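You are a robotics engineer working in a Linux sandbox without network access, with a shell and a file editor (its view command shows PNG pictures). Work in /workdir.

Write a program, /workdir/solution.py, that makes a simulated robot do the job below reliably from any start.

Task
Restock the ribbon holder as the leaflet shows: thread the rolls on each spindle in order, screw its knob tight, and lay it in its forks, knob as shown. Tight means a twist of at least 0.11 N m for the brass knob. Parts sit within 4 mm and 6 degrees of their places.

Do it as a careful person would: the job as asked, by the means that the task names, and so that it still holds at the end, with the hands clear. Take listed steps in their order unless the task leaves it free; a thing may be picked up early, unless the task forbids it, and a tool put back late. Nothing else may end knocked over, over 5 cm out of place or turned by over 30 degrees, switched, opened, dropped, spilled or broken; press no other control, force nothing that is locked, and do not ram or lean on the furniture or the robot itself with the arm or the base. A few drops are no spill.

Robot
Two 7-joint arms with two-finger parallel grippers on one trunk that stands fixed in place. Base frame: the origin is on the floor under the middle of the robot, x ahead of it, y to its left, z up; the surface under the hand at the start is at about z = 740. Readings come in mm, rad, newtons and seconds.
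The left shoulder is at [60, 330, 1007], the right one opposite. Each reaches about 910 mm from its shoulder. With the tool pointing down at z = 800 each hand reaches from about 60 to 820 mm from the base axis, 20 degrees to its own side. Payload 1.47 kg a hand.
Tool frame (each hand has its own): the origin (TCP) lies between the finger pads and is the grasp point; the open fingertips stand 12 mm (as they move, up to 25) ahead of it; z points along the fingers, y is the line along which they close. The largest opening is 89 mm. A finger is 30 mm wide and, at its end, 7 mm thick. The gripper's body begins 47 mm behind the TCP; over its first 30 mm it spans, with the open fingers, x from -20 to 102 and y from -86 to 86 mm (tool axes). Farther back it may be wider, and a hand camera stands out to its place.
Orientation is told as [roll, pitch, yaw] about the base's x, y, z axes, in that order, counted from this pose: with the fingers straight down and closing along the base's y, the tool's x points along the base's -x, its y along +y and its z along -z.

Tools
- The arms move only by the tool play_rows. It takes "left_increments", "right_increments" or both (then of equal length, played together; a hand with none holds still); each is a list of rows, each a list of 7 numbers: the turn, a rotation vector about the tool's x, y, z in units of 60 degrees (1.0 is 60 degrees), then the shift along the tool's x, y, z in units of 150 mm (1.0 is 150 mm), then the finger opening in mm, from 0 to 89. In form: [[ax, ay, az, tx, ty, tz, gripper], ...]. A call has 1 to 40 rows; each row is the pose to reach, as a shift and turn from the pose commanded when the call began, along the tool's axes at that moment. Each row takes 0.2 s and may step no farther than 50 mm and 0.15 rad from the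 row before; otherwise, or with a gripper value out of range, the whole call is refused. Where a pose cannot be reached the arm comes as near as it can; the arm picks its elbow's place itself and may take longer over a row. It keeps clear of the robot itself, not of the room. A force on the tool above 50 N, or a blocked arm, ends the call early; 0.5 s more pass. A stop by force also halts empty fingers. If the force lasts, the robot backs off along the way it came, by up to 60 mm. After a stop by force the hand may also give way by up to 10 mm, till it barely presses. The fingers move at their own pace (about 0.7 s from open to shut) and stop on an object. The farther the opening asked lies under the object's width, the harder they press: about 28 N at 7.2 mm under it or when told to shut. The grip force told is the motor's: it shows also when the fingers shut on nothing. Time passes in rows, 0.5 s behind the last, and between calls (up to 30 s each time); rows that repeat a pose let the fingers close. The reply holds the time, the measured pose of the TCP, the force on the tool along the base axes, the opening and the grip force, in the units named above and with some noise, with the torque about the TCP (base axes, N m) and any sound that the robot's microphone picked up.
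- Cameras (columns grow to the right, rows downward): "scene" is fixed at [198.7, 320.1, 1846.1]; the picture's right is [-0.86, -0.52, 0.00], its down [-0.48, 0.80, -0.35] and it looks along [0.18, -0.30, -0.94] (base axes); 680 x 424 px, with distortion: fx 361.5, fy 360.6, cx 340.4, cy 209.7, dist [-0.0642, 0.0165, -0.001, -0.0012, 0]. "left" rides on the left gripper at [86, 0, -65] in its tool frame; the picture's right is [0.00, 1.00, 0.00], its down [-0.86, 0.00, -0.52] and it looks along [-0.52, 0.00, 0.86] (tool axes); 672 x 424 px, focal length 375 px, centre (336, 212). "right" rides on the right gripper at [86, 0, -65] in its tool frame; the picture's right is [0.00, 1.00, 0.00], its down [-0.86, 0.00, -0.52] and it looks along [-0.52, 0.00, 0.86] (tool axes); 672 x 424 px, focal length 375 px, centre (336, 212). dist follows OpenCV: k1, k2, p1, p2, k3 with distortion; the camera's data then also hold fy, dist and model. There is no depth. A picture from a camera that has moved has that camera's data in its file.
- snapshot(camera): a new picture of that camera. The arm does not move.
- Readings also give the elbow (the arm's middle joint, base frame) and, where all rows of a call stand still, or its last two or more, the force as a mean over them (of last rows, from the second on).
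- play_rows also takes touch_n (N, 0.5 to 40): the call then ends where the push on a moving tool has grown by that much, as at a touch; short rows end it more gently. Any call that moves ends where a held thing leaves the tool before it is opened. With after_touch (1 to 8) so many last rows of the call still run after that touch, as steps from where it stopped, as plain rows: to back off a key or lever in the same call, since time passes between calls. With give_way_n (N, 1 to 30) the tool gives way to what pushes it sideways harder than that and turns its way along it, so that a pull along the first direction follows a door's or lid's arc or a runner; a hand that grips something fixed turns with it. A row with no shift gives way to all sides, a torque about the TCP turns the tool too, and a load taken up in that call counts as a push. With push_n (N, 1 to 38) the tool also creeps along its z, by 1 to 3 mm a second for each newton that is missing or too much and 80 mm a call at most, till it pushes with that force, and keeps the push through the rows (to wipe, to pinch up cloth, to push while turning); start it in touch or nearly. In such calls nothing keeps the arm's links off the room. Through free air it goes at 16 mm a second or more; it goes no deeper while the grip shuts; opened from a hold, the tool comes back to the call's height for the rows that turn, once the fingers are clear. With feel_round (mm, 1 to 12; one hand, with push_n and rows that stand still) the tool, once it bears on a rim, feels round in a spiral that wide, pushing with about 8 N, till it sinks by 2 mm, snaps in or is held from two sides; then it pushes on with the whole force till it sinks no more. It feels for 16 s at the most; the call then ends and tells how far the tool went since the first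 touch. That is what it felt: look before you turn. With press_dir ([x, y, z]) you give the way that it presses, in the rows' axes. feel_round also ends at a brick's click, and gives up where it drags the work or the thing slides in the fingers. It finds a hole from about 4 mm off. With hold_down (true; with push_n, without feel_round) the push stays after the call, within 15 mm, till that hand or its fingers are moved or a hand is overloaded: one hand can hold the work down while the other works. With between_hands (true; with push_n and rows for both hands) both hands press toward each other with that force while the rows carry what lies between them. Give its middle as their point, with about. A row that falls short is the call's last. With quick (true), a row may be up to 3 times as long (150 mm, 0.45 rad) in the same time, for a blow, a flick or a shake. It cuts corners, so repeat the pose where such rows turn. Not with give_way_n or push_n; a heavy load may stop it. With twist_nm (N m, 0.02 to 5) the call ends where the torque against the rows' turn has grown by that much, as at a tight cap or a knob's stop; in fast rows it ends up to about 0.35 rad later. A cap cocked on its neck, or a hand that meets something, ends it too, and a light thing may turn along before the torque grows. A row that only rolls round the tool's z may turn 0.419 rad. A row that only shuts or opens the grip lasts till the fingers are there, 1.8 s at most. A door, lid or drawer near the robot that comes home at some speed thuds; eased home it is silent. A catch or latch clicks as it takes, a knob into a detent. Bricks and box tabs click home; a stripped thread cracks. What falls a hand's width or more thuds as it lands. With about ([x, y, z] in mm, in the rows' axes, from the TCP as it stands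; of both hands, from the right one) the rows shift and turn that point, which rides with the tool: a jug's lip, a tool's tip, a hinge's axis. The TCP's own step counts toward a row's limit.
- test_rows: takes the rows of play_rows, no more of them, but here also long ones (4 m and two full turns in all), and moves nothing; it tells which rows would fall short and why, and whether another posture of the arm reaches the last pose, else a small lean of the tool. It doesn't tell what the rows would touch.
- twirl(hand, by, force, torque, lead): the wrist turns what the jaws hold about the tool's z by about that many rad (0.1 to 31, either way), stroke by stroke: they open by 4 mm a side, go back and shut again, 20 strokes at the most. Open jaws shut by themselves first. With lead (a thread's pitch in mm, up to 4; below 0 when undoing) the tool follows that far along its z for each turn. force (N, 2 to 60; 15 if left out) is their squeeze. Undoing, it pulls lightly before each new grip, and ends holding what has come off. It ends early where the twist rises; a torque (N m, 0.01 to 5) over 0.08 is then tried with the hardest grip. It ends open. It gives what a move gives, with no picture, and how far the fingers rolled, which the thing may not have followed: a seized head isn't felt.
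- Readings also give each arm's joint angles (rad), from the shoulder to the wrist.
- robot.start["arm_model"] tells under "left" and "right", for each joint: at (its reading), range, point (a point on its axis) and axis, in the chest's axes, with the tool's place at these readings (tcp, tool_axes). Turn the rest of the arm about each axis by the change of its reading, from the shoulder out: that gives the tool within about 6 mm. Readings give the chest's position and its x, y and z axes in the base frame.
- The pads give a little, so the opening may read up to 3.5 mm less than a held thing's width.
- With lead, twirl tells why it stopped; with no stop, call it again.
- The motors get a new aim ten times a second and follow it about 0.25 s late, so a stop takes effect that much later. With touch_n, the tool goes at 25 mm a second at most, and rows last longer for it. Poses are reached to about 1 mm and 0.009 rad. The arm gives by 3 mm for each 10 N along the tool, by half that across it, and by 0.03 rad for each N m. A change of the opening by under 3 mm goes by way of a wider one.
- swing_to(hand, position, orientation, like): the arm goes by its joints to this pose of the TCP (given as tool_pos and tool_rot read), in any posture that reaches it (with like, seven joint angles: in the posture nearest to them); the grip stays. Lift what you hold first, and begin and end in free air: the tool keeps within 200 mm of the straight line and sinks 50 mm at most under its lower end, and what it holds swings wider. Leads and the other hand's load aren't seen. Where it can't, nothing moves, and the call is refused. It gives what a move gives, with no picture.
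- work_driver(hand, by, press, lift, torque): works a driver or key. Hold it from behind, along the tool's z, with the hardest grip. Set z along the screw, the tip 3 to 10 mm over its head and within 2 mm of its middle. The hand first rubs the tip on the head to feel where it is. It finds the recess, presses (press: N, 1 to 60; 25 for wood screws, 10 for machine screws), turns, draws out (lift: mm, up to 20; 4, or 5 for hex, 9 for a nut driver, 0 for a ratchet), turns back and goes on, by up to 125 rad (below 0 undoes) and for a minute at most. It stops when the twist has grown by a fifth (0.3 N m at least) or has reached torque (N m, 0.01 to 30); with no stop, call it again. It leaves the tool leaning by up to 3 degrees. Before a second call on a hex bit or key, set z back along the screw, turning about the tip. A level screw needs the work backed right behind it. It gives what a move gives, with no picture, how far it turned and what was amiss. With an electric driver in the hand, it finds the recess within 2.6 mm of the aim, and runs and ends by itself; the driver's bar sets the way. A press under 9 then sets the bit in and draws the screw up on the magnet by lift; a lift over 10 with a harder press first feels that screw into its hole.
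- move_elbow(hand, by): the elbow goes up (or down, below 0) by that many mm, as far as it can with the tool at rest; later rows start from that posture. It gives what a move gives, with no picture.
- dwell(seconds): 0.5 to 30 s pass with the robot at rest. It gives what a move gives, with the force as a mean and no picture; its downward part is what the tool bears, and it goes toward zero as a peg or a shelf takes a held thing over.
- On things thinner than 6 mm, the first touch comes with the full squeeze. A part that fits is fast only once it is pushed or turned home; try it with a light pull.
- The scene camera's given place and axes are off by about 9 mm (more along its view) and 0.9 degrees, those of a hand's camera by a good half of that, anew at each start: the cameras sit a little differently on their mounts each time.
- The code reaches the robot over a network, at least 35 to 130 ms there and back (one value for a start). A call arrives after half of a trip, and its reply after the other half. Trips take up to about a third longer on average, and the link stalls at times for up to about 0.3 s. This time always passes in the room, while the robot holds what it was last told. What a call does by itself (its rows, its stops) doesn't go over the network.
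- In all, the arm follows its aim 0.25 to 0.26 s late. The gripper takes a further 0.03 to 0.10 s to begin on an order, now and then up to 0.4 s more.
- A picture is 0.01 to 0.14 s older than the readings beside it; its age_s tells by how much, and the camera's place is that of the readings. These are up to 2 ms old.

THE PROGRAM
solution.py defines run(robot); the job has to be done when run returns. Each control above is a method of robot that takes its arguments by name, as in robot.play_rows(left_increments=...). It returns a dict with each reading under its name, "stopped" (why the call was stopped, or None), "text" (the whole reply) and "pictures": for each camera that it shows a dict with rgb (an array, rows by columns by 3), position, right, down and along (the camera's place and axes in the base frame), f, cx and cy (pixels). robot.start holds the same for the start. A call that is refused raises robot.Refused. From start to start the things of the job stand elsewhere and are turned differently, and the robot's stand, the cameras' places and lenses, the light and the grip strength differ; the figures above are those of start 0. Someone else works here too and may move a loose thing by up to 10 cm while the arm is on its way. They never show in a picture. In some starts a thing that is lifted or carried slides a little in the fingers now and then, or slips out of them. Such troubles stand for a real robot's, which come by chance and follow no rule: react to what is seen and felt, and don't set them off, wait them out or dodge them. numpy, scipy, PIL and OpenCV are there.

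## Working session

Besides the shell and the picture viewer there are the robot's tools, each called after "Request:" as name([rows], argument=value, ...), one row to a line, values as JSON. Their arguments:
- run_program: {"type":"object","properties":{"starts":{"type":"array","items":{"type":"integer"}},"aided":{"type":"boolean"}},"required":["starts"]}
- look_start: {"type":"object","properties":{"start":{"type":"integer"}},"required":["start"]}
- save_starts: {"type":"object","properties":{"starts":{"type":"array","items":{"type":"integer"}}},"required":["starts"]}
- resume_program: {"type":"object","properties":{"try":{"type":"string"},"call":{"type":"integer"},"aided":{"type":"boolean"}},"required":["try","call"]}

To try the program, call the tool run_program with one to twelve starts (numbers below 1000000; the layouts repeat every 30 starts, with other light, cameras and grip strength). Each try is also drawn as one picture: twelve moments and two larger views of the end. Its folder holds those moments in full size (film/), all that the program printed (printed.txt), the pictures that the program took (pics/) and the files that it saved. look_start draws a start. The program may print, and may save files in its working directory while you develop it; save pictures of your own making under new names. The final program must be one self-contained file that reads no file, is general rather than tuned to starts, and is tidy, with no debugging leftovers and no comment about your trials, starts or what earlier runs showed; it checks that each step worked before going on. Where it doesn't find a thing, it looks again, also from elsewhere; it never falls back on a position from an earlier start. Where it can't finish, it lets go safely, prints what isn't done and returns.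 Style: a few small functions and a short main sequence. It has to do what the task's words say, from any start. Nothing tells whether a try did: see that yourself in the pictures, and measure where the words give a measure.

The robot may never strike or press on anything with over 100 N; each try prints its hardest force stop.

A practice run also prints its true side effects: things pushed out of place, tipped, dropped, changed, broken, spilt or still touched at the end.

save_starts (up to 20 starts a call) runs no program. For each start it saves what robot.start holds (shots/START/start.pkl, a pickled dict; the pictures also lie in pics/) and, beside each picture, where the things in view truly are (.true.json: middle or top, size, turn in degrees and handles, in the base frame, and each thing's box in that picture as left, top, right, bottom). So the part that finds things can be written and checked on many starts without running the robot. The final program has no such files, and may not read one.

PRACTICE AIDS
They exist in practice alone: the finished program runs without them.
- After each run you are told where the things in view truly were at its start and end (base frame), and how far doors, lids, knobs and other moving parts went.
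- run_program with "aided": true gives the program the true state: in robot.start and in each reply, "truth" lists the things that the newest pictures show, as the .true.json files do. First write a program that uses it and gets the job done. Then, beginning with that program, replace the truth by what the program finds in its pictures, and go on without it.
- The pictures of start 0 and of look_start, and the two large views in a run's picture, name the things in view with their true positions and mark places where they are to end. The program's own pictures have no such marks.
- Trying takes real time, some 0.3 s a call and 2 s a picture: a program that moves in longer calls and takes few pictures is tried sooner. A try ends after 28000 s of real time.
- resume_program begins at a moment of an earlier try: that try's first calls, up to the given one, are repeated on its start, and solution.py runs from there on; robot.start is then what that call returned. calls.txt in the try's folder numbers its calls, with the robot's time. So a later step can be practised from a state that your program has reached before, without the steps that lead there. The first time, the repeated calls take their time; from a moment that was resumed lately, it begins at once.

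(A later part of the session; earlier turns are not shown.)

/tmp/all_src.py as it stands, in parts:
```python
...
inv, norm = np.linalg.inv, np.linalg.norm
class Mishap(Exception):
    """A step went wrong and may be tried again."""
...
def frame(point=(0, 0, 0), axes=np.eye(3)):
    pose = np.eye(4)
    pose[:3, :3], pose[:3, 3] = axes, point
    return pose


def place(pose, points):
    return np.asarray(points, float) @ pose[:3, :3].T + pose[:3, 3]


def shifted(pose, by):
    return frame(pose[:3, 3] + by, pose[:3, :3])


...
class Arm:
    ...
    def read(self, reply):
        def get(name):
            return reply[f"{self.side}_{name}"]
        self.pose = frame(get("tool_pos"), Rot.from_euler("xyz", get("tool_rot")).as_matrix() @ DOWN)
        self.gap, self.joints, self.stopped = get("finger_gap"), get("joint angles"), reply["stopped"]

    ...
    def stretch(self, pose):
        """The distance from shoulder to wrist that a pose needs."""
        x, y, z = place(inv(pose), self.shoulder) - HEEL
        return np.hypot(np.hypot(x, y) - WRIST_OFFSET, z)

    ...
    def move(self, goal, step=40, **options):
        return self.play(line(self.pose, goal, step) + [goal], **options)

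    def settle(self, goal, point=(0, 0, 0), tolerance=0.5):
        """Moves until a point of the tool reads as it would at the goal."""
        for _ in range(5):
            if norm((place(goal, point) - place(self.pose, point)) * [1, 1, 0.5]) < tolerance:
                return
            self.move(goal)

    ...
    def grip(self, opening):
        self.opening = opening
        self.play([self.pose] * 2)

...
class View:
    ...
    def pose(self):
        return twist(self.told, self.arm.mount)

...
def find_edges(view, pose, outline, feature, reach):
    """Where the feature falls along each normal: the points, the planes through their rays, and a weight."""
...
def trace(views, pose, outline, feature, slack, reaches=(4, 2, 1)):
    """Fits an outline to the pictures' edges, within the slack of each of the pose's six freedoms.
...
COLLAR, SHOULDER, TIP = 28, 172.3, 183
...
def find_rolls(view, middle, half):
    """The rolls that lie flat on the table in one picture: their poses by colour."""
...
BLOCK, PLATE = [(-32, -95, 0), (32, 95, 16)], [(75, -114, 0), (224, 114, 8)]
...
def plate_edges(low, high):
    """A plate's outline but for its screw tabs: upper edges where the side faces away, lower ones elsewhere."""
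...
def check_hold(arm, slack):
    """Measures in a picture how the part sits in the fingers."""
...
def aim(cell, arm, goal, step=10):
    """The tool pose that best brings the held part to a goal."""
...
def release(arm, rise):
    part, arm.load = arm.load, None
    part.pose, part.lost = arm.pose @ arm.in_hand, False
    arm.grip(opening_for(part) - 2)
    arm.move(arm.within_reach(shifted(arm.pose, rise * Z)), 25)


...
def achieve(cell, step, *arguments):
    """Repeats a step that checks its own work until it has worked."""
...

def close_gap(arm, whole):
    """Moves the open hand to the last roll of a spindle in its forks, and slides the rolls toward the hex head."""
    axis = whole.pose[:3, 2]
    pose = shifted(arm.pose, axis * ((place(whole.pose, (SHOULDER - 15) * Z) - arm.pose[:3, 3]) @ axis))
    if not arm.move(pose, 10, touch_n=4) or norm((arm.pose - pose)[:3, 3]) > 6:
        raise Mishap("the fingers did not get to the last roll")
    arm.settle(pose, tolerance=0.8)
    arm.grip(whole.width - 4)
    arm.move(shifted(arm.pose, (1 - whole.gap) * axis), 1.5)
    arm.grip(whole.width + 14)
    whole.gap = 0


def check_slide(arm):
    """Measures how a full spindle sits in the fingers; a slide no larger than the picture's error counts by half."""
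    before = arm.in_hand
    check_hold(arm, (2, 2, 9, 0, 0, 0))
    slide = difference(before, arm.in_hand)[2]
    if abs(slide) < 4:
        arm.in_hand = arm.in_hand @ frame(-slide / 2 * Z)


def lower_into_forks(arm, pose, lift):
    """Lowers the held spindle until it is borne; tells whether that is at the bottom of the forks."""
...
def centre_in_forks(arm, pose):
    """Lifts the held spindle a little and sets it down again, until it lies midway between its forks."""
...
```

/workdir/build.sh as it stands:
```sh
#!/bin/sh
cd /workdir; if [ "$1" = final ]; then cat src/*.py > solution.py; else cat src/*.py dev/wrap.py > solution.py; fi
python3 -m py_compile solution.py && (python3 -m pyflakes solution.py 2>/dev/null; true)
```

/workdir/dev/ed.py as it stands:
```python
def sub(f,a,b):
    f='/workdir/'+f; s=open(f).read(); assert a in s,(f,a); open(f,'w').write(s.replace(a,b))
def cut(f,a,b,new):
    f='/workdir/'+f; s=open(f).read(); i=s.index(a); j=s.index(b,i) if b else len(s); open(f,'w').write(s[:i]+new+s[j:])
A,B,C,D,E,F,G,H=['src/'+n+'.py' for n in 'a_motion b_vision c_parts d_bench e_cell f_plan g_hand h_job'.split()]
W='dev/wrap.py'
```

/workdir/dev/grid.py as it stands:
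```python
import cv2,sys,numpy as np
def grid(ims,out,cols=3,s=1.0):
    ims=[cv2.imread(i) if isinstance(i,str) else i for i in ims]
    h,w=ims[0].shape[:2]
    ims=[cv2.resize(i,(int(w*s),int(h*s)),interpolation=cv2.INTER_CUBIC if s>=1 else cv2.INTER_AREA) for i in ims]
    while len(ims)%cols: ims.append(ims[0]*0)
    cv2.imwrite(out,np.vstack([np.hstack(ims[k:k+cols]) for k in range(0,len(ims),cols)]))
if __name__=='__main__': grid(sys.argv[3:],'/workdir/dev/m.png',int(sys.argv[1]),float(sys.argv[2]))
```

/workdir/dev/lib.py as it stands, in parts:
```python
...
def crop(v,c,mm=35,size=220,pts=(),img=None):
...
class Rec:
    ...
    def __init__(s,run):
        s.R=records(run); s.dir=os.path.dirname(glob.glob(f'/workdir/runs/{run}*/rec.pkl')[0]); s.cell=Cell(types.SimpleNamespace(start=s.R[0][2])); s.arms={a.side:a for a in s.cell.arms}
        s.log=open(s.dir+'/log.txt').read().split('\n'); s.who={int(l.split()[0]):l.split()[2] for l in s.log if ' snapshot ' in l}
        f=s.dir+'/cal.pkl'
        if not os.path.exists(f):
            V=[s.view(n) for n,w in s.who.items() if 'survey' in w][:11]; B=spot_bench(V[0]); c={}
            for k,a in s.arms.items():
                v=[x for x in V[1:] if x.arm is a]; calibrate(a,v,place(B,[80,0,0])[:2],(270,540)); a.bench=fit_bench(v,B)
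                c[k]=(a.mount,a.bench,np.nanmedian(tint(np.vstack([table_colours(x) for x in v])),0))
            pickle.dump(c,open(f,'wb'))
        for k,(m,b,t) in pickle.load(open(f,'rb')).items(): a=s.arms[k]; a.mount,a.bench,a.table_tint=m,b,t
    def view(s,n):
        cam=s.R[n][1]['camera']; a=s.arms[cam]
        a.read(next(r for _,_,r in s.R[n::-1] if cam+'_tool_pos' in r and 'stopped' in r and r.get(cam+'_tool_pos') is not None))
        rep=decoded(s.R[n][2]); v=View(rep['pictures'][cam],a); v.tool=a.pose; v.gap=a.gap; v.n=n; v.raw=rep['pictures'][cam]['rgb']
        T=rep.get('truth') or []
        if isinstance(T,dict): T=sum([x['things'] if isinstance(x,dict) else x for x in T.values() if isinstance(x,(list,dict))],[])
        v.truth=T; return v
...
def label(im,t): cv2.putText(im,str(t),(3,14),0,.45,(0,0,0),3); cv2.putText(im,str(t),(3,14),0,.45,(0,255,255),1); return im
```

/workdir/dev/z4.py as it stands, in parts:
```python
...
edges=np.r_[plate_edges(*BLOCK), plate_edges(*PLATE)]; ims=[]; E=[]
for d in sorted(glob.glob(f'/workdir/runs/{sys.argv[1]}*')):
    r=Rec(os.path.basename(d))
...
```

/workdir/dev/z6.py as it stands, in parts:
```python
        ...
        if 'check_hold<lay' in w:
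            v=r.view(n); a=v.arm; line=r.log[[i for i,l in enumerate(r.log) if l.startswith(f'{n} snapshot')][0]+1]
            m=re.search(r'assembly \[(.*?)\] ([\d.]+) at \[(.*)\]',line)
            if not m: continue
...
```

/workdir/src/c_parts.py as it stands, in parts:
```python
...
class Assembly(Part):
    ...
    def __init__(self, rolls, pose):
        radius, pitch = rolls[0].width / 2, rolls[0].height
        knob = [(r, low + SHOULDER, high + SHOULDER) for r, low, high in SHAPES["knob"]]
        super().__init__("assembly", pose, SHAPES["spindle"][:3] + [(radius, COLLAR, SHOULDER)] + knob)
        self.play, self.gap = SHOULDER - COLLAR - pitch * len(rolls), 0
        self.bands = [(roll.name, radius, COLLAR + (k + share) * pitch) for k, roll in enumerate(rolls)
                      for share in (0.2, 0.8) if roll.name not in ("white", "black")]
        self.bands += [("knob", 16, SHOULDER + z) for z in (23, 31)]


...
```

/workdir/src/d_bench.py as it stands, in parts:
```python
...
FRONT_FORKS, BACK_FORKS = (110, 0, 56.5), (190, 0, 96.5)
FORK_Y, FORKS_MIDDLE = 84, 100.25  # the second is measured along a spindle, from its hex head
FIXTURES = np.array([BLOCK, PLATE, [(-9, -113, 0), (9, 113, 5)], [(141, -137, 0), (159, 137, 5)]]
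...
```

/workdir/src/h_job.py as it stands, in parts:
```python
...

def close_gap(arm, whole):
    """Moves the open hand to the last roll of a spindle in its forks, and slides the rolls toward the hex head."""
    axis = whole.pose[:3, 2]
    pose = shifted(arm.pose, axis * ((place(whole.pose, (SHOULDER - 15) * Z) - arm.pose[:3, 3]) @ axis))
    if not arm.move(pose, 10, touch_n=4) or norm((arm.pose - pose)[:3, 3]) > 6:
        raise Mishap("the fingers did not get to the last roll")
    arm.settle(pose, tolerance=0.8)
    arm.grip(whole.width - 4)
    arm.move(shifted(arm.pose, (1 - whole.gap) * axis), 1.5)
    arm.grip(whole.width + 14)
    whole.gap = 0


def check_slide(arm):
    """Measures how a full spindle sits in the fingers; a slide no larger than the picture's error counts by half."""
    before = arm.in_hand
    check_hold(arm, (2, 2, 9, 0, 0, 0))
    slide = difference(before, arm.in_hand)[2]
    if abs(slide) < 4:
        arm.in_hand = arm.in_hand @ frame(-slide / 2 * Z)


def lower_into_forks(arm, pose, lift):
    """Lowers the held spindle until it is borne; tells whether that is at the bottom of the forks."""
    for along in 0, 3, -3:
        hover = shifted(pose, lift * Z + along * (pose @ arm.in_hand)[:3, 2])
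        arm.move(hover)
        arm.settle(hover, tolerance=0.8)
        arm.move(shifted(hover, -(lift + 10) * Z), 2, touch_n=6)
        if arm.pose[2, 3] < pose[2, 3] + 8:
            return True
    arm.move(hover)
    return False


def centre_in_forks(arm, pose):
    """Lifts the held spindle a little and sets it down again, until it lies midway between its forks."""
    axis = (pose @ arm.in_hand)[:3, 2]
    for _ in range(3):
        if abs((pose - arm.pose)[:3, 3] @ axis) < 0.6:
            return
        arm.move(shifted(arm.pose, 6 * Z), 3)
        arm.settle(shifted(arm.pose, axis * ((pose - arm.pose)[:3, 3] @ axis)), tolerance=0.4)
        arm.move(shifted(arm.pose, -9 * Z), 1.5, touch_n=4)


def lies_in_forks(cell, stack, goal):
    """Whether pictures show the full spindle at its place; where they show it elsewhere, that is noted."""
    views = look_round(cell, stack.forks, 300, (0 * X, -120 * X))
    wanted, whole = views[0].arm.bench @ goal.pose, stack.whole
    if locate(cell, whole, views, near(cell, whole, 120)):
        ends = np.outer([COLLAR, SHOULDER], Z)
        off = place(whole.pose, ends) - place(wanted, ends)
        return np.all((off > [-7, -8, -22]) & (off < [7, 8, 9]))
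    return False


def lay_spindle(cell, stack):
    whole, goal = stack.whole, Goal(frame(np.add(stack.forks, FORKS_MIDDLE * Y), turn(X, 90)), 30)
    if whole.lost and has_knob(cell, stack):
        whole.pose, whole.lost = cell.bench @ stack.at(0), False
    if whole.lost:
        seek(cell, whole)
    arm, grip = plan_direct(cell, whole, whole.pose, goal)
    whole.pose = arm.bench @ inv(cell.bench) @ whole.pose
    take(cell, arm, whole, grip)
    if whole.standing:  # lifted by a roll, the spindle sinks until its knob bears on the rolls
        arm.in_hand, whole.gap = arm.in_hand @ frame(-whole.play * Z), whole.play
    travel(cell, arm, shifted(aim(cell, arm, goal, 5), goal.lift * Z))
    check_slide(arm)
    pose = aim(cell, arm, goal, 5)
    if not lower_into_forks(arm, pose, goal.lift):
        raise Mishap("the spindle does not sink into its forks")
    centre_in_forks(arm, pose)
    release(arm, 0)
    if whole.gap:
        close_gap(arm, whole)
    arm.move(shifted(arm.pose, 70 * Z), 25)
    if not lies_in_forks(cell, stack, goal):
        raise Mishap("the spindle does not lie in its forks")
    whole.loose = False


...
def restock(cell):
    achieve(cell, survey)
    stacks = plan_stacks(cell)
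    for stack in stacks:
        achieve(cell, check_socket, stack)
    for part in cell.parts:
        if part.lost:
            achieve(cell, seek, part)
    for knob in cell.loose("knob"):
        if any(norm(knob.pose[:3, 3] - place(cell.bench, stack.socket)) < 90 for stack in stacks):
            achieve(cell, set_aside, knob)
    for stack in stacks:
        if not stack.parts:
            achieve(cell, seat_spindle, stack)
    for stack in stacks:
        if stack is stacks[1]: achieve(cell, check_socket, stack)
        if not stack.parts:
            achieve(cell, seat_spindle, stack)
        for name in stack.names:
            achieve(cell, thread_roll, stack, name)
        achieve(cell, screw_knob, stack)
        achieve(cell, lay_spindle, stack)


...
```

```bash
cd /workdir/dev; cat > z3.py <<'E'
from lib import *
import re
for d in sorted(glob.glob(f'/workdir/runs/{sys.argv[1]}*')):
    r=Rec(os.path.basename(d))
    B=r.arms['left'].bench[:2,3]; T=np.round((B-20)/50)*50+20
    who={int(l.split()[0]):l for l in r.log if l[:1].isdigit()}
    for n,w in r.who.items():
        if re.search('check_hold<(check_slide<)?lay',w):
          try:
            v=r.view(n); a=v.arm; line=r.log[[i for i,l in enumerate(r.log) if l.startswith(f'{n} snapshot')][0]+1]
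            est=np.array(re.search(r'at \[(.*)\]',line).group(1).split(),float)
            slide=float(re.search(r'\[(.*?)\]',line).group(1).split()[2])
            if 'check_slide' in w and abs(slide)<4: est[1]+=slide/2
            sp=max([t for t in v.truth if 'spindle' in t['name'] and t['centre'][2]>800 and t['tilt']>45],key=lambda t:t['centre'][2])
            loc=place(inv(v.tool),est-91.5*Y); err=est[1]-91.5-sp['centre'][1]; ys=[]; m=n+1
            while 'release' not in who[m]: a.read(r.R[m][2]); ys.append(place(a.pose,loc)[1]-T[1]); m+=1
            a.read(r.R[m][2]); rel=place(a.pose,loc)[1]-T[1]; y0=a.pose[1,3]; gs=[]
            while 'lies_in' not in who[m]:
                a.read(r.R[m][2]); m+=1
                if 'close_gap' in who[m-1]: gs.append(a.pose[1,3]-y0)
            while 'snapshot' not in who[m]: m+=1
            t=min([t for t in r.view(m).truth if 'spindle' in t['name']],key=lambda t:norm(np.subtract(t['centre'],sp['centre'])))
            print(os.path.basename(d)[9:],a.side[0],f'bencherr {a.bench[1,3]-T[1]:.1f} slide {slide:.1f} rel {rel:.1f} esterr {err:.1f} pred {rel-err:.1f} end {t["centre"][1]-T[1]}  push {gs[-1]-gs[-3]:.1f}', np.array(ys) if len(sys.argv)>2 else '')
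          except Exception as e: print(d,n,repr(e))
E
python3 z3.py 029 1; python3 z3.py 027;  python3 z3.py 026
```

```text
111 l bencherr -3.6 slide 1.2 rel 4.6 esterr -0.2 pred 4.8 end 4.0  push 5.6 [4.5 4.4 4.6]
111 l bencherr -3.6 slide 1.8 rel 5.0 esterr -0.5 pred 5.5 end 6.0  push 3.5 [4.7 5.6 5.  4.8]
115 l bencherr -1.4 slide 1.2 rel 7.2 esterr -0.1 pred 7.3 end 7.0  push 5.4 [7.3 6.4 6.5 7.3 6.7 7.2 7.3]
115 l bencherr -1.4 slide 1.4 rel 7.7 esterr -0.8 pred 8.5 end 7.0  push 3.9 [8.  6.4 7.6 6.4 7.4 6.3 6.3 7.1 7.7 7.3 7.5]
117 l bencherr -2.8 slide 1.3 rel 6.3 esterr -0.8 pred 7.0 end 7.0  push 6.1 [5.7 6.3]
117 l bencherr -2.8 slide 2.1 rel 6.2 esterr -0.5 pred 6.6 end 7.0  push 4.6 [5.7 6.2]
118 l bencherr -1.4 slide 0.3 rel 8.3 esterr 0.7 pred 7.7 end 8.0  push 5.5 [7.3 7.9]
118 l bencherr -1.4 slide 1.6 rel 7.8 esterr 0.0 pred 7.8 end 8.0  push 4.1 [8.3 7.4 7.6]
122 l bencherr -0.8 slide -2.2 rel 8.4 esterr 1.8 pred 6.6 end 7.0  push 5.8 [8.5 8.6]
101 l bencherr -0.4 slide 1.0 rel 7.8 esterr 0.3 pred 7.5 end 8.0  push 5.2 
101 r bencherr -0.5 slide 1.3 rel 8.0 esterr 0.2 pred 7.8 end 7.0  push 3.2 
103 l bencherr 2.5 slide -0.4 rel 10.3 esterr 1.1 pred 9.2 end 9.0  push 7.3 
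103 l bencherr 2.5 slide 0.2 rel 10.4 esterr 0.3 pred 10.1 end 10.0  push 3.9 
105 l bencherr -0.7 slide 1.2 rel 8.2 esterr -0.4 pred 8.6 end 9.0  push 6.2 
105 l bencherr -0.7 slide 1.5 rel 8.1 esterr -1.1 pred 9.2 end 9.0  push 4.2 
108 l bencherr -0.7 slide 0.3 rel 7.4 esterr 0.9 pred 6.5 end 6.0  push 6.1 
108 r bencherr -1.1 slide 1.4 rel 7.5 esterr -0.7 pred 8.2 end 9.0  push 3.7 
110 l bencherr -0.7 slide 0.9 rel 8.1 esterr 0.1 pred 8.0 end 8.0  push 6.2 
110 l bencherr -0.7 slide 0.2 rel 8.5 esterr -0.3 pred 8.8 end 8.0  push 4.2 
116 l bencherr 0.6 slide -0.5 rel 8.9 esterr 1.2 pred 7.7 end 8.0  push 6.0 
116 l bencherr 0.6 slide -0.6 rel 8.7 esterr 0.1 pred 8.6 end 8.0  push 5.3 
/workdir/runs/027_start90 217 ValueError('max() iterable argument is empty')
90 l bencherr -0.8 slide 3.1 rel 8.8 esterr -2.6 pred 11.4 end 11.0  push 3.7 
91 l bencherr -0.4 slide -0.1 rel 8.4 esterr 0.0 pred 8.4 end 8.0  push 5.7 
91 l bencherr -0.4 slide 5.2 rel 7.7 esterr -4.8 pred 12.5 end 12.0  push 3.9 
92 l bencherr 0.5 slide 0.1 rel 8.7 esterr 0.9 pred 7.8 end 9.0  push 6.5 
92 l bencherr 0.5 slide 0.2 rel 9.6 esterr -0.1 pred 9.7 end 10.0  push 3.6 
93 l bencherr -1.9 slide 0.6 rel 7.2 esterr -0.4 pred 7.6 end 7.0  push 6.8 
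93 l bencherr -1.9 slide 2.4 rel 7.6 esterr -1.2 pred 8.8 end 7.0  push 4.1 
94 l bencherr -1.3 slide 1.2 rel 7.3 esterr -0.8 pred 8.1 end 8.0  push 6.6 
94 l bencherr -1.3 slide 0.5 rel 7.1 esterr -0.2 pred 7.3 end 7.0  push 3.8 
95 l bencherr -0.8 slide 0.7 rel 7.2 esterr -0.1 pred 7.3 end 8.0  push 6.3 
95 l bencherr -0.8 slide 0.6 rel 7.2 esterr 0.0 pred 7.2 end 7.0  push 4.5 
100 l bencherr -0.4 slide -0.1 rel 9.2 esterr 1.1 pred 8.1 end 7.0  push 4.4 
100 r bencherr -0.9 slide 0.8 rel 8.1 esterr 0.6 pred 7.5 end 8.0  push 5.1 
102 l bencherr 0.2 slide 1.0 rel 9.3 esterr 0.4 pred 8.9 end 9.0  push 6.2 
102 l bencherr 0.2 slide 2.8 rel 9.1 esterr -0.1 pred 9.2 end 10.0  push 4.9 
104 l bencherr 0.4 slide 0.6 rel 9.0 esterr 0.4 pred 8.6 end 7.0  push 6.5 
104 l bencherr 0.4 slide 1.4 rel 8.7 esterr -0.3 pred 9.0 end 9.0  push 4.8 
106 l bencherr -1.1 slide 0.4 rel 7.7 esterr 1.0 pred 6.7 end 6.0  push 7.3 
106 l bencherr -1.1 slide 1.0 rel 7.6 esterr 0.3 pred 7.3 end 7.0  push 4.1 
107 l bencherr -0.2 slide -0.0 rel 8.7 esterr 1.5 pred 7.2 end 6.0  push 6.6 
107 l bencherr -0.2 slide 0.6 rel 8.3 esterr 0.4 pred 7.9 end 8.0  push 6.2 
108 l bencherr -0.5 slide -0.7 rel 6.9 esterr 1.3 pred 5.6 end 4.0  push 5.7 
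108 l bencherr -0.5 slide 1.1 rel 7.3 esterr 0.2 pred 7.1 end 5.0  push 4.1 
109 l bencherr -1.2 slide 1.9 rel 7.5 esterr 0.0 pred 7.5 end 8.0  push 6.7 
109 r bencherr 0.2 slide 0.3 rel 9.0 esterr 1.2 pred 7.8 end 9.0  push 4.0 
95 l bencherr -0.4 slide 0.6 rel 6.5 esterr 1.3 pred 5.2 end 5.0  push 6.2 
95 l bencherr -0.4 slide 1.0 rel 6.7 esterr 0.2 pred 6.5 end 5.0  push 5.4 
96 l bencherr 0.6 slide 1.1 rel 10.2 esterr -0.1 pred 10.3 end 9.0  push 5.7 
96 l bencherr 0.6 slide 1.6 rel 11.6 esterr -0.1 pred 11.7 end 11.0  push 4.4 
97 l bencherr 0.9 slide -0.8 rel 9.7 esterr 1.2 pred 8.5 end 8.0  push 6.1 
97 l bencherr 0.9 slide 0.3 rel 10.3 esterr 0.8 pred 9.5 end 10.0  push 5.0 
98 l bencherr -1.4 slide 0.7 rel 5.9 esterr 0.2 pred 5.7 end 5.0  push 6.7 
98 r bencherr -1.1 slide 1.7 rel 7.1 esterr -0.6 pred 7.7 end 8.0  push 4.1 
99 l bencherr 0.2 slide -0.3 rel 7.3 esterr 1.8 pred 5.5 end 6.0  push 6.3 
99 l bencherr 0.2 slide 0.7 rel 8.5 esterr 1.2 pred 7.3 end 8.0  push 4.3 
```

```bash
cd /workdir/dev; cat > b1.py <<'E'
from lib import *
for d in sorted(sum([glob.glob(f'/workdir/runs/{p}*') for p in sys.argv[1:]],[])):
    r=Rec(os.path.basename(d))
    B=r.arms['left'].bench[:2,3]; T=np.round((B-20)/50)*50+20
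    V=[r.view(n) for n,w in r.who.items() if 'survey' in w][1:11]
    out=os.path.basename(d)
    for k,a in r.arms.items():
        vs=[v for v in V if v.arm is a]; E=[]
        for v in vs:
            tr=np.array([t['centre'][:2] for t in v.truth if 'roll' in t['name']])
            if len(tr):
              for n,p in find_rolls(v,T+[80,0],(270,540)).items():
                e=p[:2,3]-tr; e=e[norm(e,axis=1).argmin()]
                if norm(e)<8: E.append(e)
        E=np.array(E)
        out+=f" | {k[0]} bench {a.bench[:2,3]-T} yaw {np.degrees(a.bench[1,0]):.2f} rolls {E.mean(0)} sd {E.std(0)} n {len(E)}"
    print(out)
E
python3 b1.py 029 027 026
```

```text
026_start100 | l bench [-0.6 -0.4] yaw -0.04 rolls [-1.   1.3] sd [0.5 0.5] n 28 | r bench [-0.  -0.9] yaw 0.11 rolls [0. 0.] sd [0.3 0.4] n 25
026_start102 | l bench [0.7 0.2] yaw -0.02 rolls [ 0.5 -0.4] sd [0.3 0.3] n 25 | r bench [0.2 0.2] yaw -0.07 rolls [-0.5  0.6] sd [0.2 0.3] n 21
026_start104 | l bench [0.9 0.4] yaw 0.10 rolls [0.7 0.3] sd [0.2 0.2] n 24 | r bench [0.2 0.3] yaw -0.04 rolls [-0.4  0.6] sd [0.6 0.7] n 26
026_start106 | l bench [-1.  -1.1] yaw 0.04 rolls [-1.2 -0.6] sd [0.2 0.4] n 33 | r bench [ 0.2 -1.4] yaw 0.08 rolls [-0.  -0.8] sd [0.2 0.4] n 23
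026_start107 | l bench [ 0.8 -0.2] yaw -0.01 rolls [ 1.  -0.5] sd [0.4 0.5] n 26 | r bench [ 0.3 -1.9] yaw 0.08 rolls [ 0.2 -1. ] sd [0.4 0.4] n 18
026_start108 | l bench [-0.9 -0.5] yaw -0.21 rolls [-0.7 -1.6] sd [0.5 0.6] n 18 | r bench [ 0.1 -1. ] yaw 0.01 rolls [ 0.  -0.7] sd [0.2 0.3] n 25
026_start109 | l bench [ 1.  -1.2] yaw -0.01 rolls [0.4 0.2] sd [0.4 0.4] n 30 | r bench [0.2 0.2] yaw 0.01 rolls [-0.3  1.2] sd [0.3 0.3] n 20
026_start95 | l bench [ 0.9 -0.4] yaw -0.11 rolls [0.8 0.5] sd [0.7 0.7] n 26 | r bench [-0.3  0. ] yaw 0.08 rolls [0.4 0.7] sd [0.4 0.4] n 23
026_start96 | l bench [0.9 0.6] yaw 0.14 rolls [-0.2  1.3] sd [0.6 0.3] n 26 | r bench [0.1 1. ] yaw -0.07 rolls [-0.3  1.5] sd [0.6 0.6] n 23
026_start97 | l bench [0.  0.9] yaw -0.13 rolls [-0.   1.8] sd [0.4 0.5] n 30 | r bench [ 0.9 -0.8] yaw 0.01 rolls [-0.  -0.1] sd [0.7 0.9] n 13
026_start98 | l bench [-0.6 -1.4] yaw 0.10 rolls [-1.5  0.1] sd [0.2 0.3] n 30 | r bench [ 0.6 -1.1] yaw -0.05 rolls [ 0.2 -0.6] sd [0.9 0.6] n 18
026_start99 | l bench [-0.7  0.2] yaw -0.08 rolls [-0.6  0.1] sd [0.4 0.5] n 26 | r bench [ 0.5 -0.6] yaw 0.08 rolls [0.3 0.2] sd [0.3 0.2] n 27
027_start101 | l bench [-1.1 -0.4] yaw -0.23 rolls [-1.3 -0.4] sd [0.4 0.7] n 25 | r bench [ 0.1 -0.5] yaw -0.14 rolls [-0.6  0.1] sd [0.4 0.2] n 21
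027_start103 | l bench [-1.2  2.5] yaw -0.47 rolls [-1.   0.3] sd [0.3 0.5] n 28 | r bench [ 0.9 -0.2] yaw -0.16 rolls [0.  0.5] sd [0.7 0.5] n 24
027_start105 | l bench [-0.5 -0.7] yaw -0.05 rolls [-0.2 -0.2] sd [0.2 0.4] n 24 | r bench [ 0.5 -0.4] yaw -0.04 rolls [0.3 0.1] sd [0.4 0.2] n 22
027_start108 | l bench [-0.9 -0.7] yaw -0.18 rolls [-0.6 -1.6] sd [0.5 0.6] n 20 | r bench [ 0.5 -1.1] yaw -0.04 rolls [ 0.  -0.7] sd [0.4 0.4] n 25
027_start110 | l bench [ 1.2 -0.7] yaw -0.06 rolls [0.9 0.5] sd [0.6 0.7] n 22 | r bench [0.6 0.3] yaw -0.11 rolls [-0.3  0.4] sd [0.5 0.5] n 20
027_start116 | l bench [1.2 0.6] yaw -0.10 rolls [1.5 1.6] sd [0.3 0.3] n 20 | r bench [ 0.6 -0.6] yaw 0.07 rolls [0.5 0.2] sd [0.4 0.3] n 19
027_start90 | l bench [ 0.  -0.8] yaw -0.11 rolls [ 0.1 -0.5] sd [0.7 0.9] n 20 | r bench [ 0.1 -0.5] yaw 0.16 rolls [0.5 0.4] sd [0.3 0.5] n 19
027_start91 | l bench [-1.5 -0.4] yaw -0.12 rolls [-0.7 -1.1] sd [0.4 0.5] n 29 | r bench [-0.3 -1. ] yaw 0.11 rolls [-0.3 -0. ] sd [0.3 0.3] n 23
027_start92 | l bench [-0.1  0.5] yaw 0.07 rolls [-1.   1.8] sd [0.6 0.7] n 23 | r bench [-0.1 -0.4] yaw 0.10 rolls [-0.5  0.3] sd [0.4 0.3] n 21
027_start93 | l bench [-0.2 -1.9] yaw -0.07 rolls [-0.2 -0.5] sd [0.5 0.7] n 24 | r bench [ 0.3 -0.3] yaw 0.06 rolls [0.1 0.1] sd [0.3 0.5] n 20
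027_start94 | l bench [ 1.2 -1.3] yaw -0.04 rolls [1.2 0.9] sd [0.4 0.4] n 24 | r bench [ 0.3 -1. ] yaw 0.03 rolls [ 0.2 -0.2] sd [0.3 0.4] n 20
027_start95 | l bench [ 1.3 -0.8] yaw -0.02 rolls [0.9 0.3] sd [0.7 0.9] n 26 | r bench [ 0.3 -0. ] yaw -0.07 rolls [0.1 0.5] sd [0.2 0.3] n 23
029_start111 | l bench [ 0.6 -3.6] yaw -0.06 rolls [ 0.9 -1.9] sd [0.4 0.7] n 21 | r bench [ 0.6 -1. ] yaw -0.09 rolls [ 1.  -1.4] sd [0.6 0.7] n 18
029_start115 | l bench [ 0.8 -1.4] yaw 0.04 rolls [ 0.8 -0.9] sd [0.4 0.4] n 29 | r bench [ 0.8 -0.7] yaw 0.13 rolls [ 0.6 -0. ] sd [0.2 0.3] n 14
029_start117 | l bench [ 0.8 -2.8] yaw 0.03 rolls [ 0.5 -0.9] sd [0.4 0.3] n 28 | r bench [ 1.  -0.8] yaw 0.08 rolls [ 0.9 -0. ] sd [0.2 0.3] n 17
029_start118 | l bench [ 1.4 -1.4] yaw 0.14 rolls [ 0.1 -0.2] sd [0.4 0.6] n 24 | r bench [-0.3 -0.8] yaw 0.10 rolls [-0.3  0.1] sd [0.9 0.9] n 18
029_start122 | l bench [ 1.7 -0.8] yaw 0.14 rolls [ 0.8 -0.1] sd [0.9 0.8] n 21 | r bench [ 0.4 -0.3] yaw -0.11 rolls [-0.9  0.1] sd [0.7 0.4] n 19
```

```bash
cd /workdir/dev; cat > b2.py <<'E'
from lib import *
r=Rec(sys.argv[1]); B=r.arms['left'].bench[:2,3]; T=np.round((B-20)/50)*50+20
V=[r.view(n) for n,w in r.who.items() if 'survey' in w][1:11]
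true=frame([*T,740]); ims=[]
edges=np.r_[plate_edges(*BLOCK), plate_edges(*PLATE)]
for v in V:
    p,s=trace([v],v.arm.bench,edges,darkness,(9,9,0,0,0,.1),(4,2,1))
    print(v.n,v.arm.side,p[:2,3]-T,round(s,2),v.pose[:3,3],v.arm.mount*[1,1,1,57.3,57.3,57.3])
    loc,found,planes,w,px=find_edges(v,true,edges,darkness,5)
    im=crop(v,place(true,[95,0,0]),190,560,[(place(true,loc),(0,255,0)),(found,(0,0,255))])
    if v.arm.side=='left' and im is not None: ims.append(label(im,v.n))
montage(ims,'m.png',3)
E
python3 b2.py 029_start111
```

```text
5 left [-0.2 -4.9] 0.91 [ 535.9  404.4 1264.4] [ 0.   0.8 -5.9 -0.2 -0.1 -0.4]
7 left [ 0.8 -3.9] 0.88 [ 496.9  284.2 1091.3] [ 0.   0.8 -5.9 -0.2 -0.1 -0.4]
9 left [ 0.5 -2.8] 0.79 [ 557.4  222.3 1094.2] [ 0.   0.8 -5.9 -0.2 -0.1 -0.4]
11 left [ 0.6 -3.8] 0.86 [ 496.4  282.8 1091.5] [ 0.   0.8 -5.9 -0.2 -0.1 -0.4]
15 left [ 0.7 -5. ] 0.94 [ 536.1  343.1 1266.2] [ 0.   0.8 -5.9 -0.2 -0.1 -0.4]
18 right [-0.3 -2.5] 0.89 [ 545.4 -177.2 1246. ] [-5.  -4.7 11.7 -0.5  0.4  0.2]
20 right [ 0.3 -1.2] 0.88 [ 503.8  -64.2 1075.3] [-5.  -4.7 11.7 -0.5  0.4  0.2]
22 right [ 0.5 -2.4] 0.8 [ 561.4   10.3 1076.7] [-5.  -4.7 11.7 -0.5  0.4  0.2]
24 right [ 0.2 -0.7] 0.89 [ 491.8  -49.7 1073.3] [-5.  -4.7 11.7 -0.5  0.4  0.2]
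26 right [ 0.5 -1.4] 0.79 [ 534.9 -106.7 1249.2] [-5.  -4.7 11.7 -0.5  0.4  0.2]
```

View /workdir/dev/m.png

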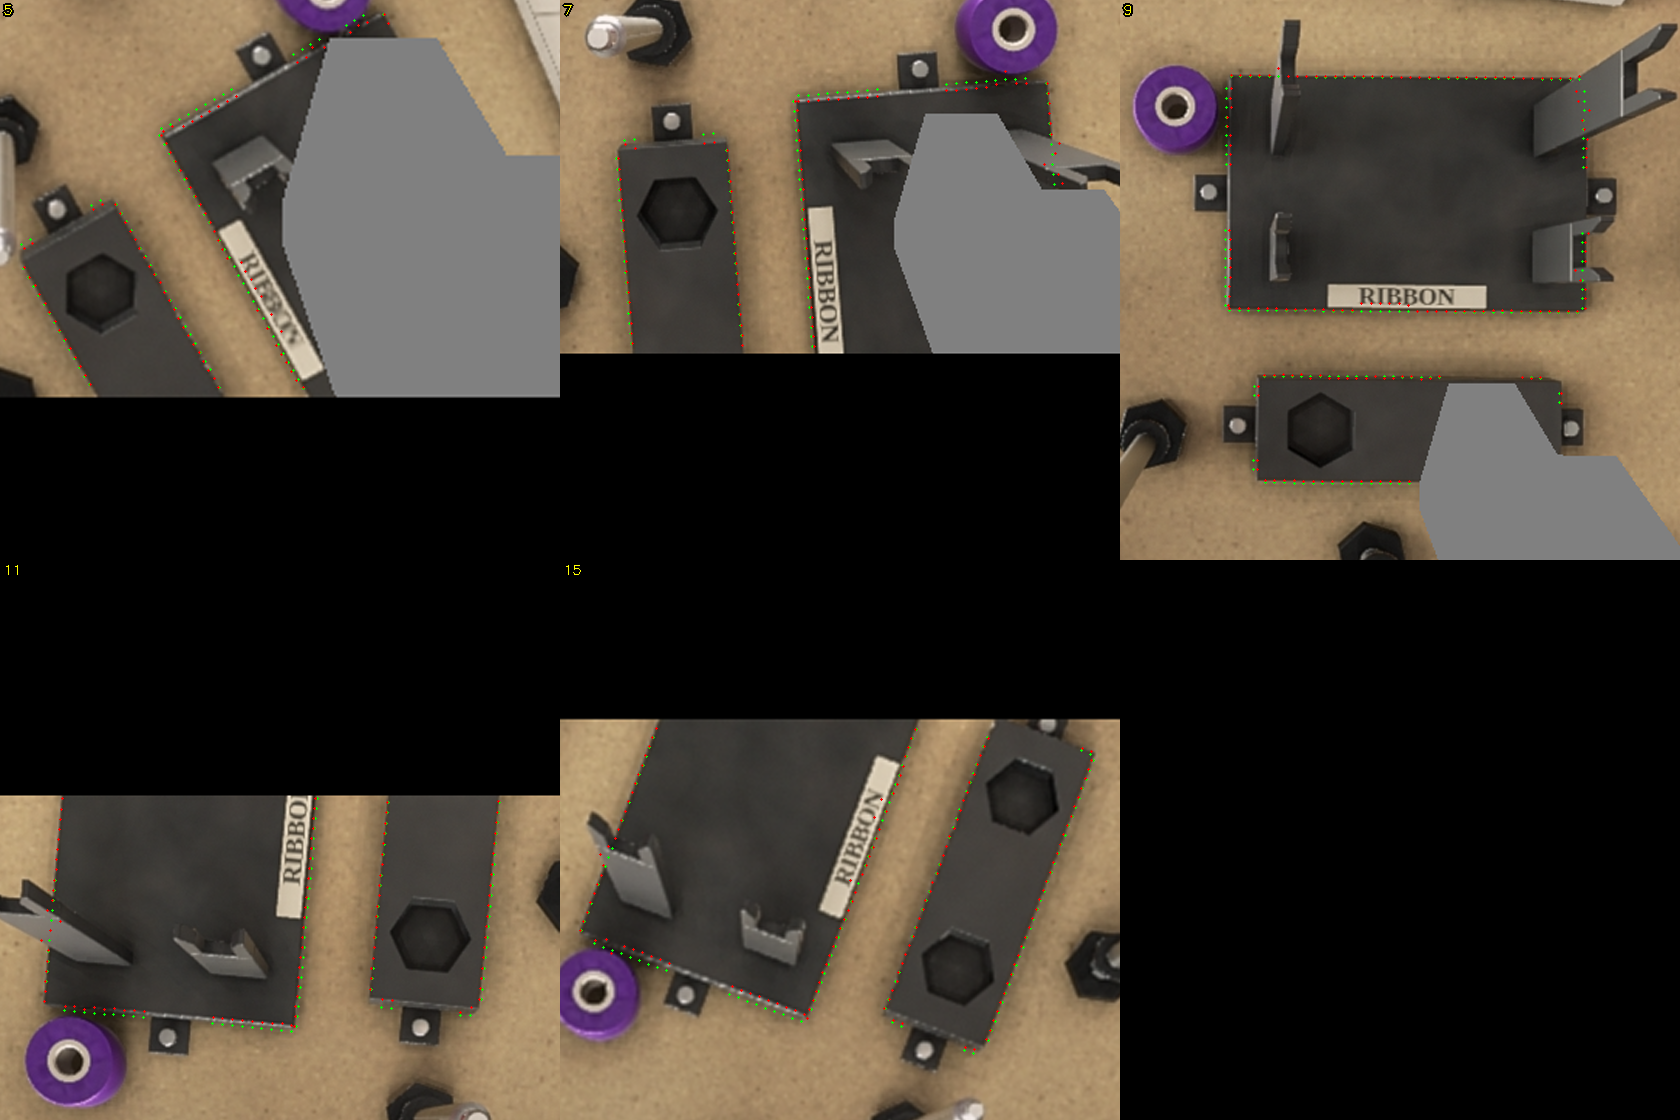

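```bash
cd /workdir/dev; grep -h "lay_spindle" ../runs/029_start111/log.txt | head -24 | sed 's/stopped in row \([0-9]*\) ([a-z]* hand): the force on the tool changed by.*/TOUCH row \1/; s/<lay_spindle//; s/, /,/g; s/ q \[.*\] ez [0-9]*//' | cut -c1-150; cat > b3.py <<'E'
from lib import *
for d in sorted(sum([glob.glob(f'/workdir/runs/{p}*') for p in sys.argv[1:]],[])):
    r=Rec(os.path.basename(d)); who={int(l.split()[0]):l for l in r.log if l[:1].isdigit()}
    out=os.path.basename(d)[4:]+str(np.round(r.arms['left'].bench[:2,3],-1))
    for n,w in who.items():
        if 'close_gap' in w and 'close_gap' not in who[n-1]:
            a=r.arms['left' if w.split()[2]=='l' else 'right']; a.read(r.R[n][2])
            out+=f" {a.side[0]} {a.stretch(a.pose):.0f}->{a.stretch(shifted(a.pose,-22*Y)):.0f}"
    print(out)
E
python3 b3.py 026 027 | sort -t'[' -k2 | tail -9
```

```text
219 t621 l fly<reach_for<take 28 [471.8,230.1,855.0] F [-0.5,-0.2,0.3] gap 67.6 
220 t624 l move<reach_for<take 7 [469.1,177.9,845.8] F [0.4,-0.2,0.8] gap 67.6 
221 t625 l move<settle<take 2 [471.0,178.3,846.2] F [-0.3,-0.2,0.3] gap 67.6 
222 t627 l grip<take 2 [470.7,178.0,846.2] F [-0.5,0.7,-0.1] gap 51.5 
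223 t628 l move<take 5 [471.1,177.7,871.2] F [0.3,0.3,-2.9] gap 51.5 
224 t633 l fly 18 [579.8,108.7,832.6] F [-0.5,0.3,-3.5] gap 51.5 
225 snapshot look<check_hold<check_slide
226 t634 l move<lower_into_forks 2 [581.5,107.3,834.5] F [-0.1,-0.1,-4.5] gap 51.5 
227 t635 l move<settle<lower_into_forks 2 [580.2,107.2,835.2] F [0.5,-0.3,-3.1] gap 51.5 
228 t640 l move<lower_into_forks 22 [581.8,107.4,801.5] F [1.0,0.5,-1.2] gap 51.5 TOUCH row 21
229 t641 l grip<release 2 [581.4,107.4,800.6] F [0.0,0.5,0.6] gap 65.8 
230 t642 l move<release 2 [581.4,107.4,800.6] F [-0.2,1.2,-0.6] gap 65.8 
231 t645 l move<close_gap 6 [581.0,58.6,800.3] F [-0.7,-0.1,-0.4] gap 65.8 
232 t647 l grip<close_gap 2 [581.1,58.7,800.5] F [-0.4,0.0,-0.1] gap 51.4 
233 t649 l move<close_gap 6 [582.0,64.3,801.1] F [-0.6,-0.1,-0.9] gap 51.4 
234 t650 l grip<close_gap 2 [582.0,64.3,801.1] F [0.1,0.4,-0.6] gap 65.9 
235 t652 l move 4 [581.8,64.6,871.7] F [0.0,-0.1,0.7] gap 65.9 
236 t657 l fly<look_from<look_at<look_round<lies_in_forks 22 [540.2,116.2,995.5] F [-0.5,0.8,-0.6] gap 65.9 
237 snapshot look<look_from<look_at<look_round<lies_in_forks
238 t659 l fly<look_from<look_at<look_round<lies_in_forks 7 [421.2,118.1,996.2] F [-0.4,0.1,0.3] gap 65.9 
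239 snapshot look<look_from<look_at<look_round<lies_in_forks
348 t1031 r fly<reach_for<take 35 [231.0,-641.0,1098.7] F [-0.6,-0.1,0.4] gap 50.1 
349 t1040 l fly<reach_for<take 40 [418.8,30.0,890.1] F [-0.2,-0.7,-0.6] gap 74.2 
350 t1041 l fly<reach_for<take 2 [420.7,31.8,854.1] F [-0.7,0.1,0.1] gap 74.2 
start92[520. 120.] l 574->585 l 574->585
start99[520. 120.] l 574->585 l 591->602
start97[570.  20.] l 607->619 l 600->612
start103[570.  70.] l 603->615 l 589->601
start93[570.  70.] l 605->617 l 596->608
start105[570.  70.] l 606->618 l 593->605
start104[570. 120.] l 581->592 l 587->597
start110[570. 120.] l 584->595 l 600->609
start94[620.  70.] l 608->619 l 615->626
```

```bash
cd /workdir/dev; cat > e.py <<'E'
from ed import *
cut(H,'def close_gap','def lower_into_forks','')
cut(H,'def centre_in_forks','def lies_in_forks','''def centre_in_forks(arm, whole):
    """Slides the held spindle until it bears on the knob's fork, lets go, and pushes it back to the middle
    by its last roll, which also packs the rolls against the collar."""
    axis = (arm.pose @ arm.in_hand)[:3, 2]
    if arm.move(shifted(arm.pose, 24 * axis), 2, touch_n=8):
        raise Mishap("the spindle does not bear on its fork")
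    release(arm, 0)
    pose = shifted(arm.pose, axis * ((place(whole.pose, (SHOULDER - 15) * Z) - arm.pose[:3, 3]) @ axis))
    if not arm.move(pose, 10, touch_n=4) or norm((arm.pose - pose)[:3, 3]) > 6:
        raise Mishap("the fingers did not get to the last roll")
    arm.settle(pose, tolerance=0.8)
    arm.grip(whole.width - 4)
    pose = shifted(arm.pose, -(whole.play + FORK_PLAY) * axis)
    arm.move(shifted(pose, 1.5 * axis), 1.5)
    arm.settle(pose, tolerance=0.6)
    arm.grip(whole.width + 14)


''')
sub(H,'''        arm.in_hand, whole.gap = arm.in_hand @ frame(-whole.play * Z), whole.play
''','''        arm.in_hand = arm.in_hand @ frame(-whole.play * Z)
''')
sub(H,'''    check_slide(arm)
    pose = aim(cell, arm, goal, 5)
    if not lower_into_forks(arm, pose, goal.lift):''','''    check_hold(arm, (2, 2, 9, 0, 0, 0))
    if not lower_into_forks(arm, aim(cell, arm, goal, 5), goal.lift):''')
sub(H,'''    centre_in_forks(arm, pose)
    release(arm, 0)
    if whole.gap:
        close_gap(arm, whole)
''','''    centre_in_forks(arm, whole)
''')
sub(H,'''        if stack is stacks[1]: achieve(cell, check_socket, stack)''','''        achieve(cell, check_socket, stack)''')
sub(C,'''        self.play, self.gap = SHOULDER - COLLAR - pitch * len(rolls), 0''','''        self.play = SHOULDER - COLLAR - pitch * len(rolls)''')
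sub(D,'''FORK_Y, FORKS_MIDDLE = 84, 100.25  # the second is measured along a spindle, from its hex head''','''FORK_Y, FORK_PLAY = 84, 5.75  # a spindle in its forks can slide this far either way
FORKS_MIDDLE = 100.25  # measured along a spindle, from its hex head''')
E
python3 e.py; cd ..; ./build.sh
```

```text
(no output)
```

Request:
run_program(starts=[111,117,94], aided=true)

```text
start 111: the program ran to its end; ended at 1088 s after 373 calls; force stops 0; side effects: none; picture: runs/030_start111/film.png
truly, at the start (base frame, mm): silver spindle middle [464.0, 282.0, 831.0], turned -165.0 degrees; narrow ribbon roll middle [416.0, 509.0, 750.0], turned 114.0 degrees; narrow ribbon roll middle [558.0, 379.0, 750.0], turned -4.0 degrees; narrow ribbon roll middle [369.0, 366.0, 750.0], turned -38.0 degrees; narrow ribbon roll middle [727.0, 534.0, 750.0], turned 13.0 degrees; narrow ribbon roll middle [634.0, 462.0, 750.0], turned 56.0 degrees; narrow ribbon roll middle [670.0, 267.0, 750.0], turned -154.0 degrees; narrow ribbon roll middle [485.0, 643.0, 750.0], turned 55.0 degrees; silver spindle middle [385.0, 140.0, 831.0], turned 162.0 degrees; wide ribbon roll middle [692.0, -229.0, 754.0], turned 161.0 degrees; wide ribbon roll middle [537.0, -219.0, 754.0], turned -113.0 degrees; wide ribbon roll middle [708.0, -118.0, 754.0], turned -126.0 degrees; wide ribbon roll middle [410.0, -222.0, 754.0], turned 179.0 degrees; wide ribbon roll middle [583.0, -99.0, 754.0], turned 41.0 degrees; brass knob middle [337.0, -93.0, 756.0], turned -34.0 degrees; brass knob middle [388.0, -25.0, 756.0], turned -87.0 degrees
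truly, at the end (base frame, mm): silver spindle middle [660.0, 132.0, 838.0], turned -179.0 degrees; narrow ribbon roll middle [581.0, 183.0, 796.0], turned 0.0 degrees; narrow ribbon roll middle [581.0, 164.0, 796.0], turned 0.0 degrees; narrow ribbon roll middle [581.0, 144.0, 796.0], turned 0.0 degrees; narrow ribbon roll middle [581.0, 125.0, 796.0], turned 0.0 degrees; narrow ribbon roll middle [581.0, 105.0, 796.0], turned 0.0 degrees; narrow ribbon roll middle [581.0, 85.0, 796.0], turned 180.0 degrees; narrow ribbon roll middle [581.0, 66.0, 796.0], turned -180.0 degrees; silver spindle middle [581.0, 130.0, 798.0], turned 180.0 degrees; wide ribbon roll middle [659.0, 181.0, 836.0], turned -3.0 degrees; wide ribbon roll middle [659.0, 153.0, 836.0], turned -180.0 degrees; wide ribbon roll middle [660.0, 126.0, 836.0], turned -180.0 degrees; wide ribbon roll middle [660.0, 96.0, 836.0], turned 0.0 degrees; wide ribbon roll middle [660.0, 68.0, 836.0], turned 0.0 degrees; brass knob middle [660.0, 34.0, 838.0], turned -180.0 degrees; brass knob middle [581.0, 33.0, 798.0], turned 180.0 degrees
end 373 1088.1

start 117: the program ran to its end; ended at 1025 s after 353 calls; force stops 0; side effects: none; picture: runs/030_start117/film.png
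truly, at the start (base frame, mm): silver spindle middle [640.0, 247.0, 831.0], turned -52.0 degrees; narrow ribbon roll middle [724.0, 238.0, 750.0], turned -97.0 degrees; narrow ribbon roll middle [515.0, 456.0, 750.0], turned 87.0 degrees; narrow ribbon roll middle [526.0, 182.0, 750.0], turned 80.0 degrees; narrow ribbon roll middle [386.0, 397.0, 750.0], turned -141.0 degrees; narrow ribbon roll middle [646.0, 383.0, 750.0], turned 14.0 degrees; narrow ribbon roll middle [419.0, 160.0, 750.0], turned 111.0 degrees; narrow ribbon roll middle [535.0, 322.0, 750.0], turned -111.0 degrees; silver spindle middle [702.0, -152.0, 831.0], turned 88.0 degrees; wide ribbon roll middle [594.0, -411.0, 754.0], turned -81.0 degrees; wide ribbon roll middle [352.0, -94.0, 754.0], turned 165.0 degrees; wide ribbon roll middle [623.0, -249.0, 754.0], turned -24.0 degrees; wide ribbon roll middle [435.0, -408.0, 754.0], turned 100.0 degrees; wide ribbon roll middle [477.0, -199.0, 754.0], turned 90.0 degrees; brass knob middle [347.0, 119.0, 756.0], turned 157.0 degrees; brass knob middle [483.0, -305.0, 756.0], turned 74.0 degrees
truly, at the end (base frame, mm): silver spindle middle [581.0, 31.0, 798.0], turned 1.0 degrees; narrow ribbon roll middle [581.0, 84.0, 796.0], turned -180.0 degrees; narrow ribbon roll middle [581.0, 65.0, 796.0], turned 0.0 degrees; narrow ribbon roll middle [581.0, 45.0, 796.0], turned 0.0 degrees; narrow ribbon roll middle [581.0, 26.0, 796.0], turned 180.0 degrees; narrow ribbon roll middle [581.0, 6.0, 796.0], turned 0.0 degrees; narrow ribbon roll middle [581.0, -14.0, 796.0], turned -180.0 degrees; narrow ribbon roll middle [581.0, -33.0, 796.0], turned 180.0 degrees; silver spindle middle [661.0, 31.0, 838.0], turned 0.0 degrees; wide ribbon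 roll middle [660.0, 80.0, 836.0], turned -180.0 degrees; wide ribbon roll middle [660.0, 53.0, 836.0], turned -180.0 degrees; wide ribbon roll middle [661.0, 25.0, 836.0], turned 1.0 degrees; wide ribbon roll middle [661.0, -3.0, 836.0], turned 0.0 degrees; wide ribbon roll middle [661.0, -31.0, 836.0], turned 0.0 degrees; brass knob middle [581.0, -66.0, 798.0], turned -180.0 degrees; brass knob middle [661.0, -66.0, 838.0], turned 0.0 degrees
end 353 1024.5

start 94: the program ran to its end; ended at 1135 s after 446 calls; force stops 0; side effects: none; picture: runs/030_start94/film.png
truly, at the start (base frame, mm): silver spindle middle [694.0, 263.0, 831.0], turned 86.0 degrees; narrow ribbon roll middle [875.0, 429.0, 750.0], turned 165.0 degrees; narrow ribbon roll middle [594.0, 323.0, 750.0], turned -140.0 degrees; narrow ribbon roll middle [763.0, 286.0, 750.0], turned -2.0 degrees; narrow ribbon roll middle [572.0, 484.0, 750.0], turned 43.0 degrees; narrow ribbon roll middle [782.0, 400.0, 750.0], turned 42.0 degrees; narrow ribbon roll middle [519.0, 91.0, 750.0], turned 180.0 degrees; narrow ribbon roll middle [681.0, 353.0, 750.0], turned 63.0 degrees; silver spindle middle [582.0, -251.0, 831.0], turned 20.0 degrees; wide ribbon roll middle [668.0, -354.0, 754.0], turned 142.0 degrees; wide ribbon roll middle [754.0, -226.0, 754.0], turned 96.0 degrees; wide ribbon roll middle [701.0, -145.0, 754.0], turned -8.0 degrees; wide ribbon roll middle [618.0, -125.0, 754.0], turned -11.0 degrees; wide ribbon roll middle [514.0, -67.0, 754.0], turned 109.0 degrees; brass knob middle [669.0, 202.0, 756.0], turned -157.0 degrees; brass knob middle [668.0, 91.0, 756.0], turned 66.0 degrees
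truly, at the end (base frame, mm): silver spindle middle [730.0, 74.0, 798.0], turned 1.0 degrees; narrow ribbon roll middle [729.0, 126.0, 796.0], turned 1.0 degrees; narrow ribbon roll middle [730.0, 106.0, 796.0], turned -5.0 degrees; narrow ribbon roll middle [730.0, 87.0, 796.0], turned -179.0 degrees; narrow ribbon roll middle [730.0, 67.0, 796.0], turned 1.0 degrees; narrow ribbon roll middle [730.0, 47.0, 796.0], turned 1.0 degrees; narrow ribbon roll middle [731.0, 27.0, 796.0], turned 1.0 degrees; narrow ribbon roll middle [731.0, 6.0, 796.0], turned 1.0 degrees; silver spindle middle [811.0, 80.0, 838.0], turned 0.0 degrees; wide ribbon roll middle [811.0, 129.0, 836.0], turned 0.0 degrees; wide ribbon roll middle [811.0, 101.0, 836.0], turned 0.0 degrees; wide ribbon roll middle [811.0, 74.0, 836.0], turned -180.0 degrees; wide ribbon roll middle [810.0, 45.0, 836.0], turned -180.0 degrees; wide ribbon roll middle [811.0, 17.0, 836.0], turned -180.0 degrees; brass knob middle [731.0, -23.0, 798.0], turned 0.0 degrees; brass knob middle [811.0, -17.0, 838.0], turned 0.0 degrees
[91 t197] seat_spindle: the hex head did not sink into its socket
[407 t1060] lay_spindle: the assembly slipped out of the fingers
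end 446 1135.2
```

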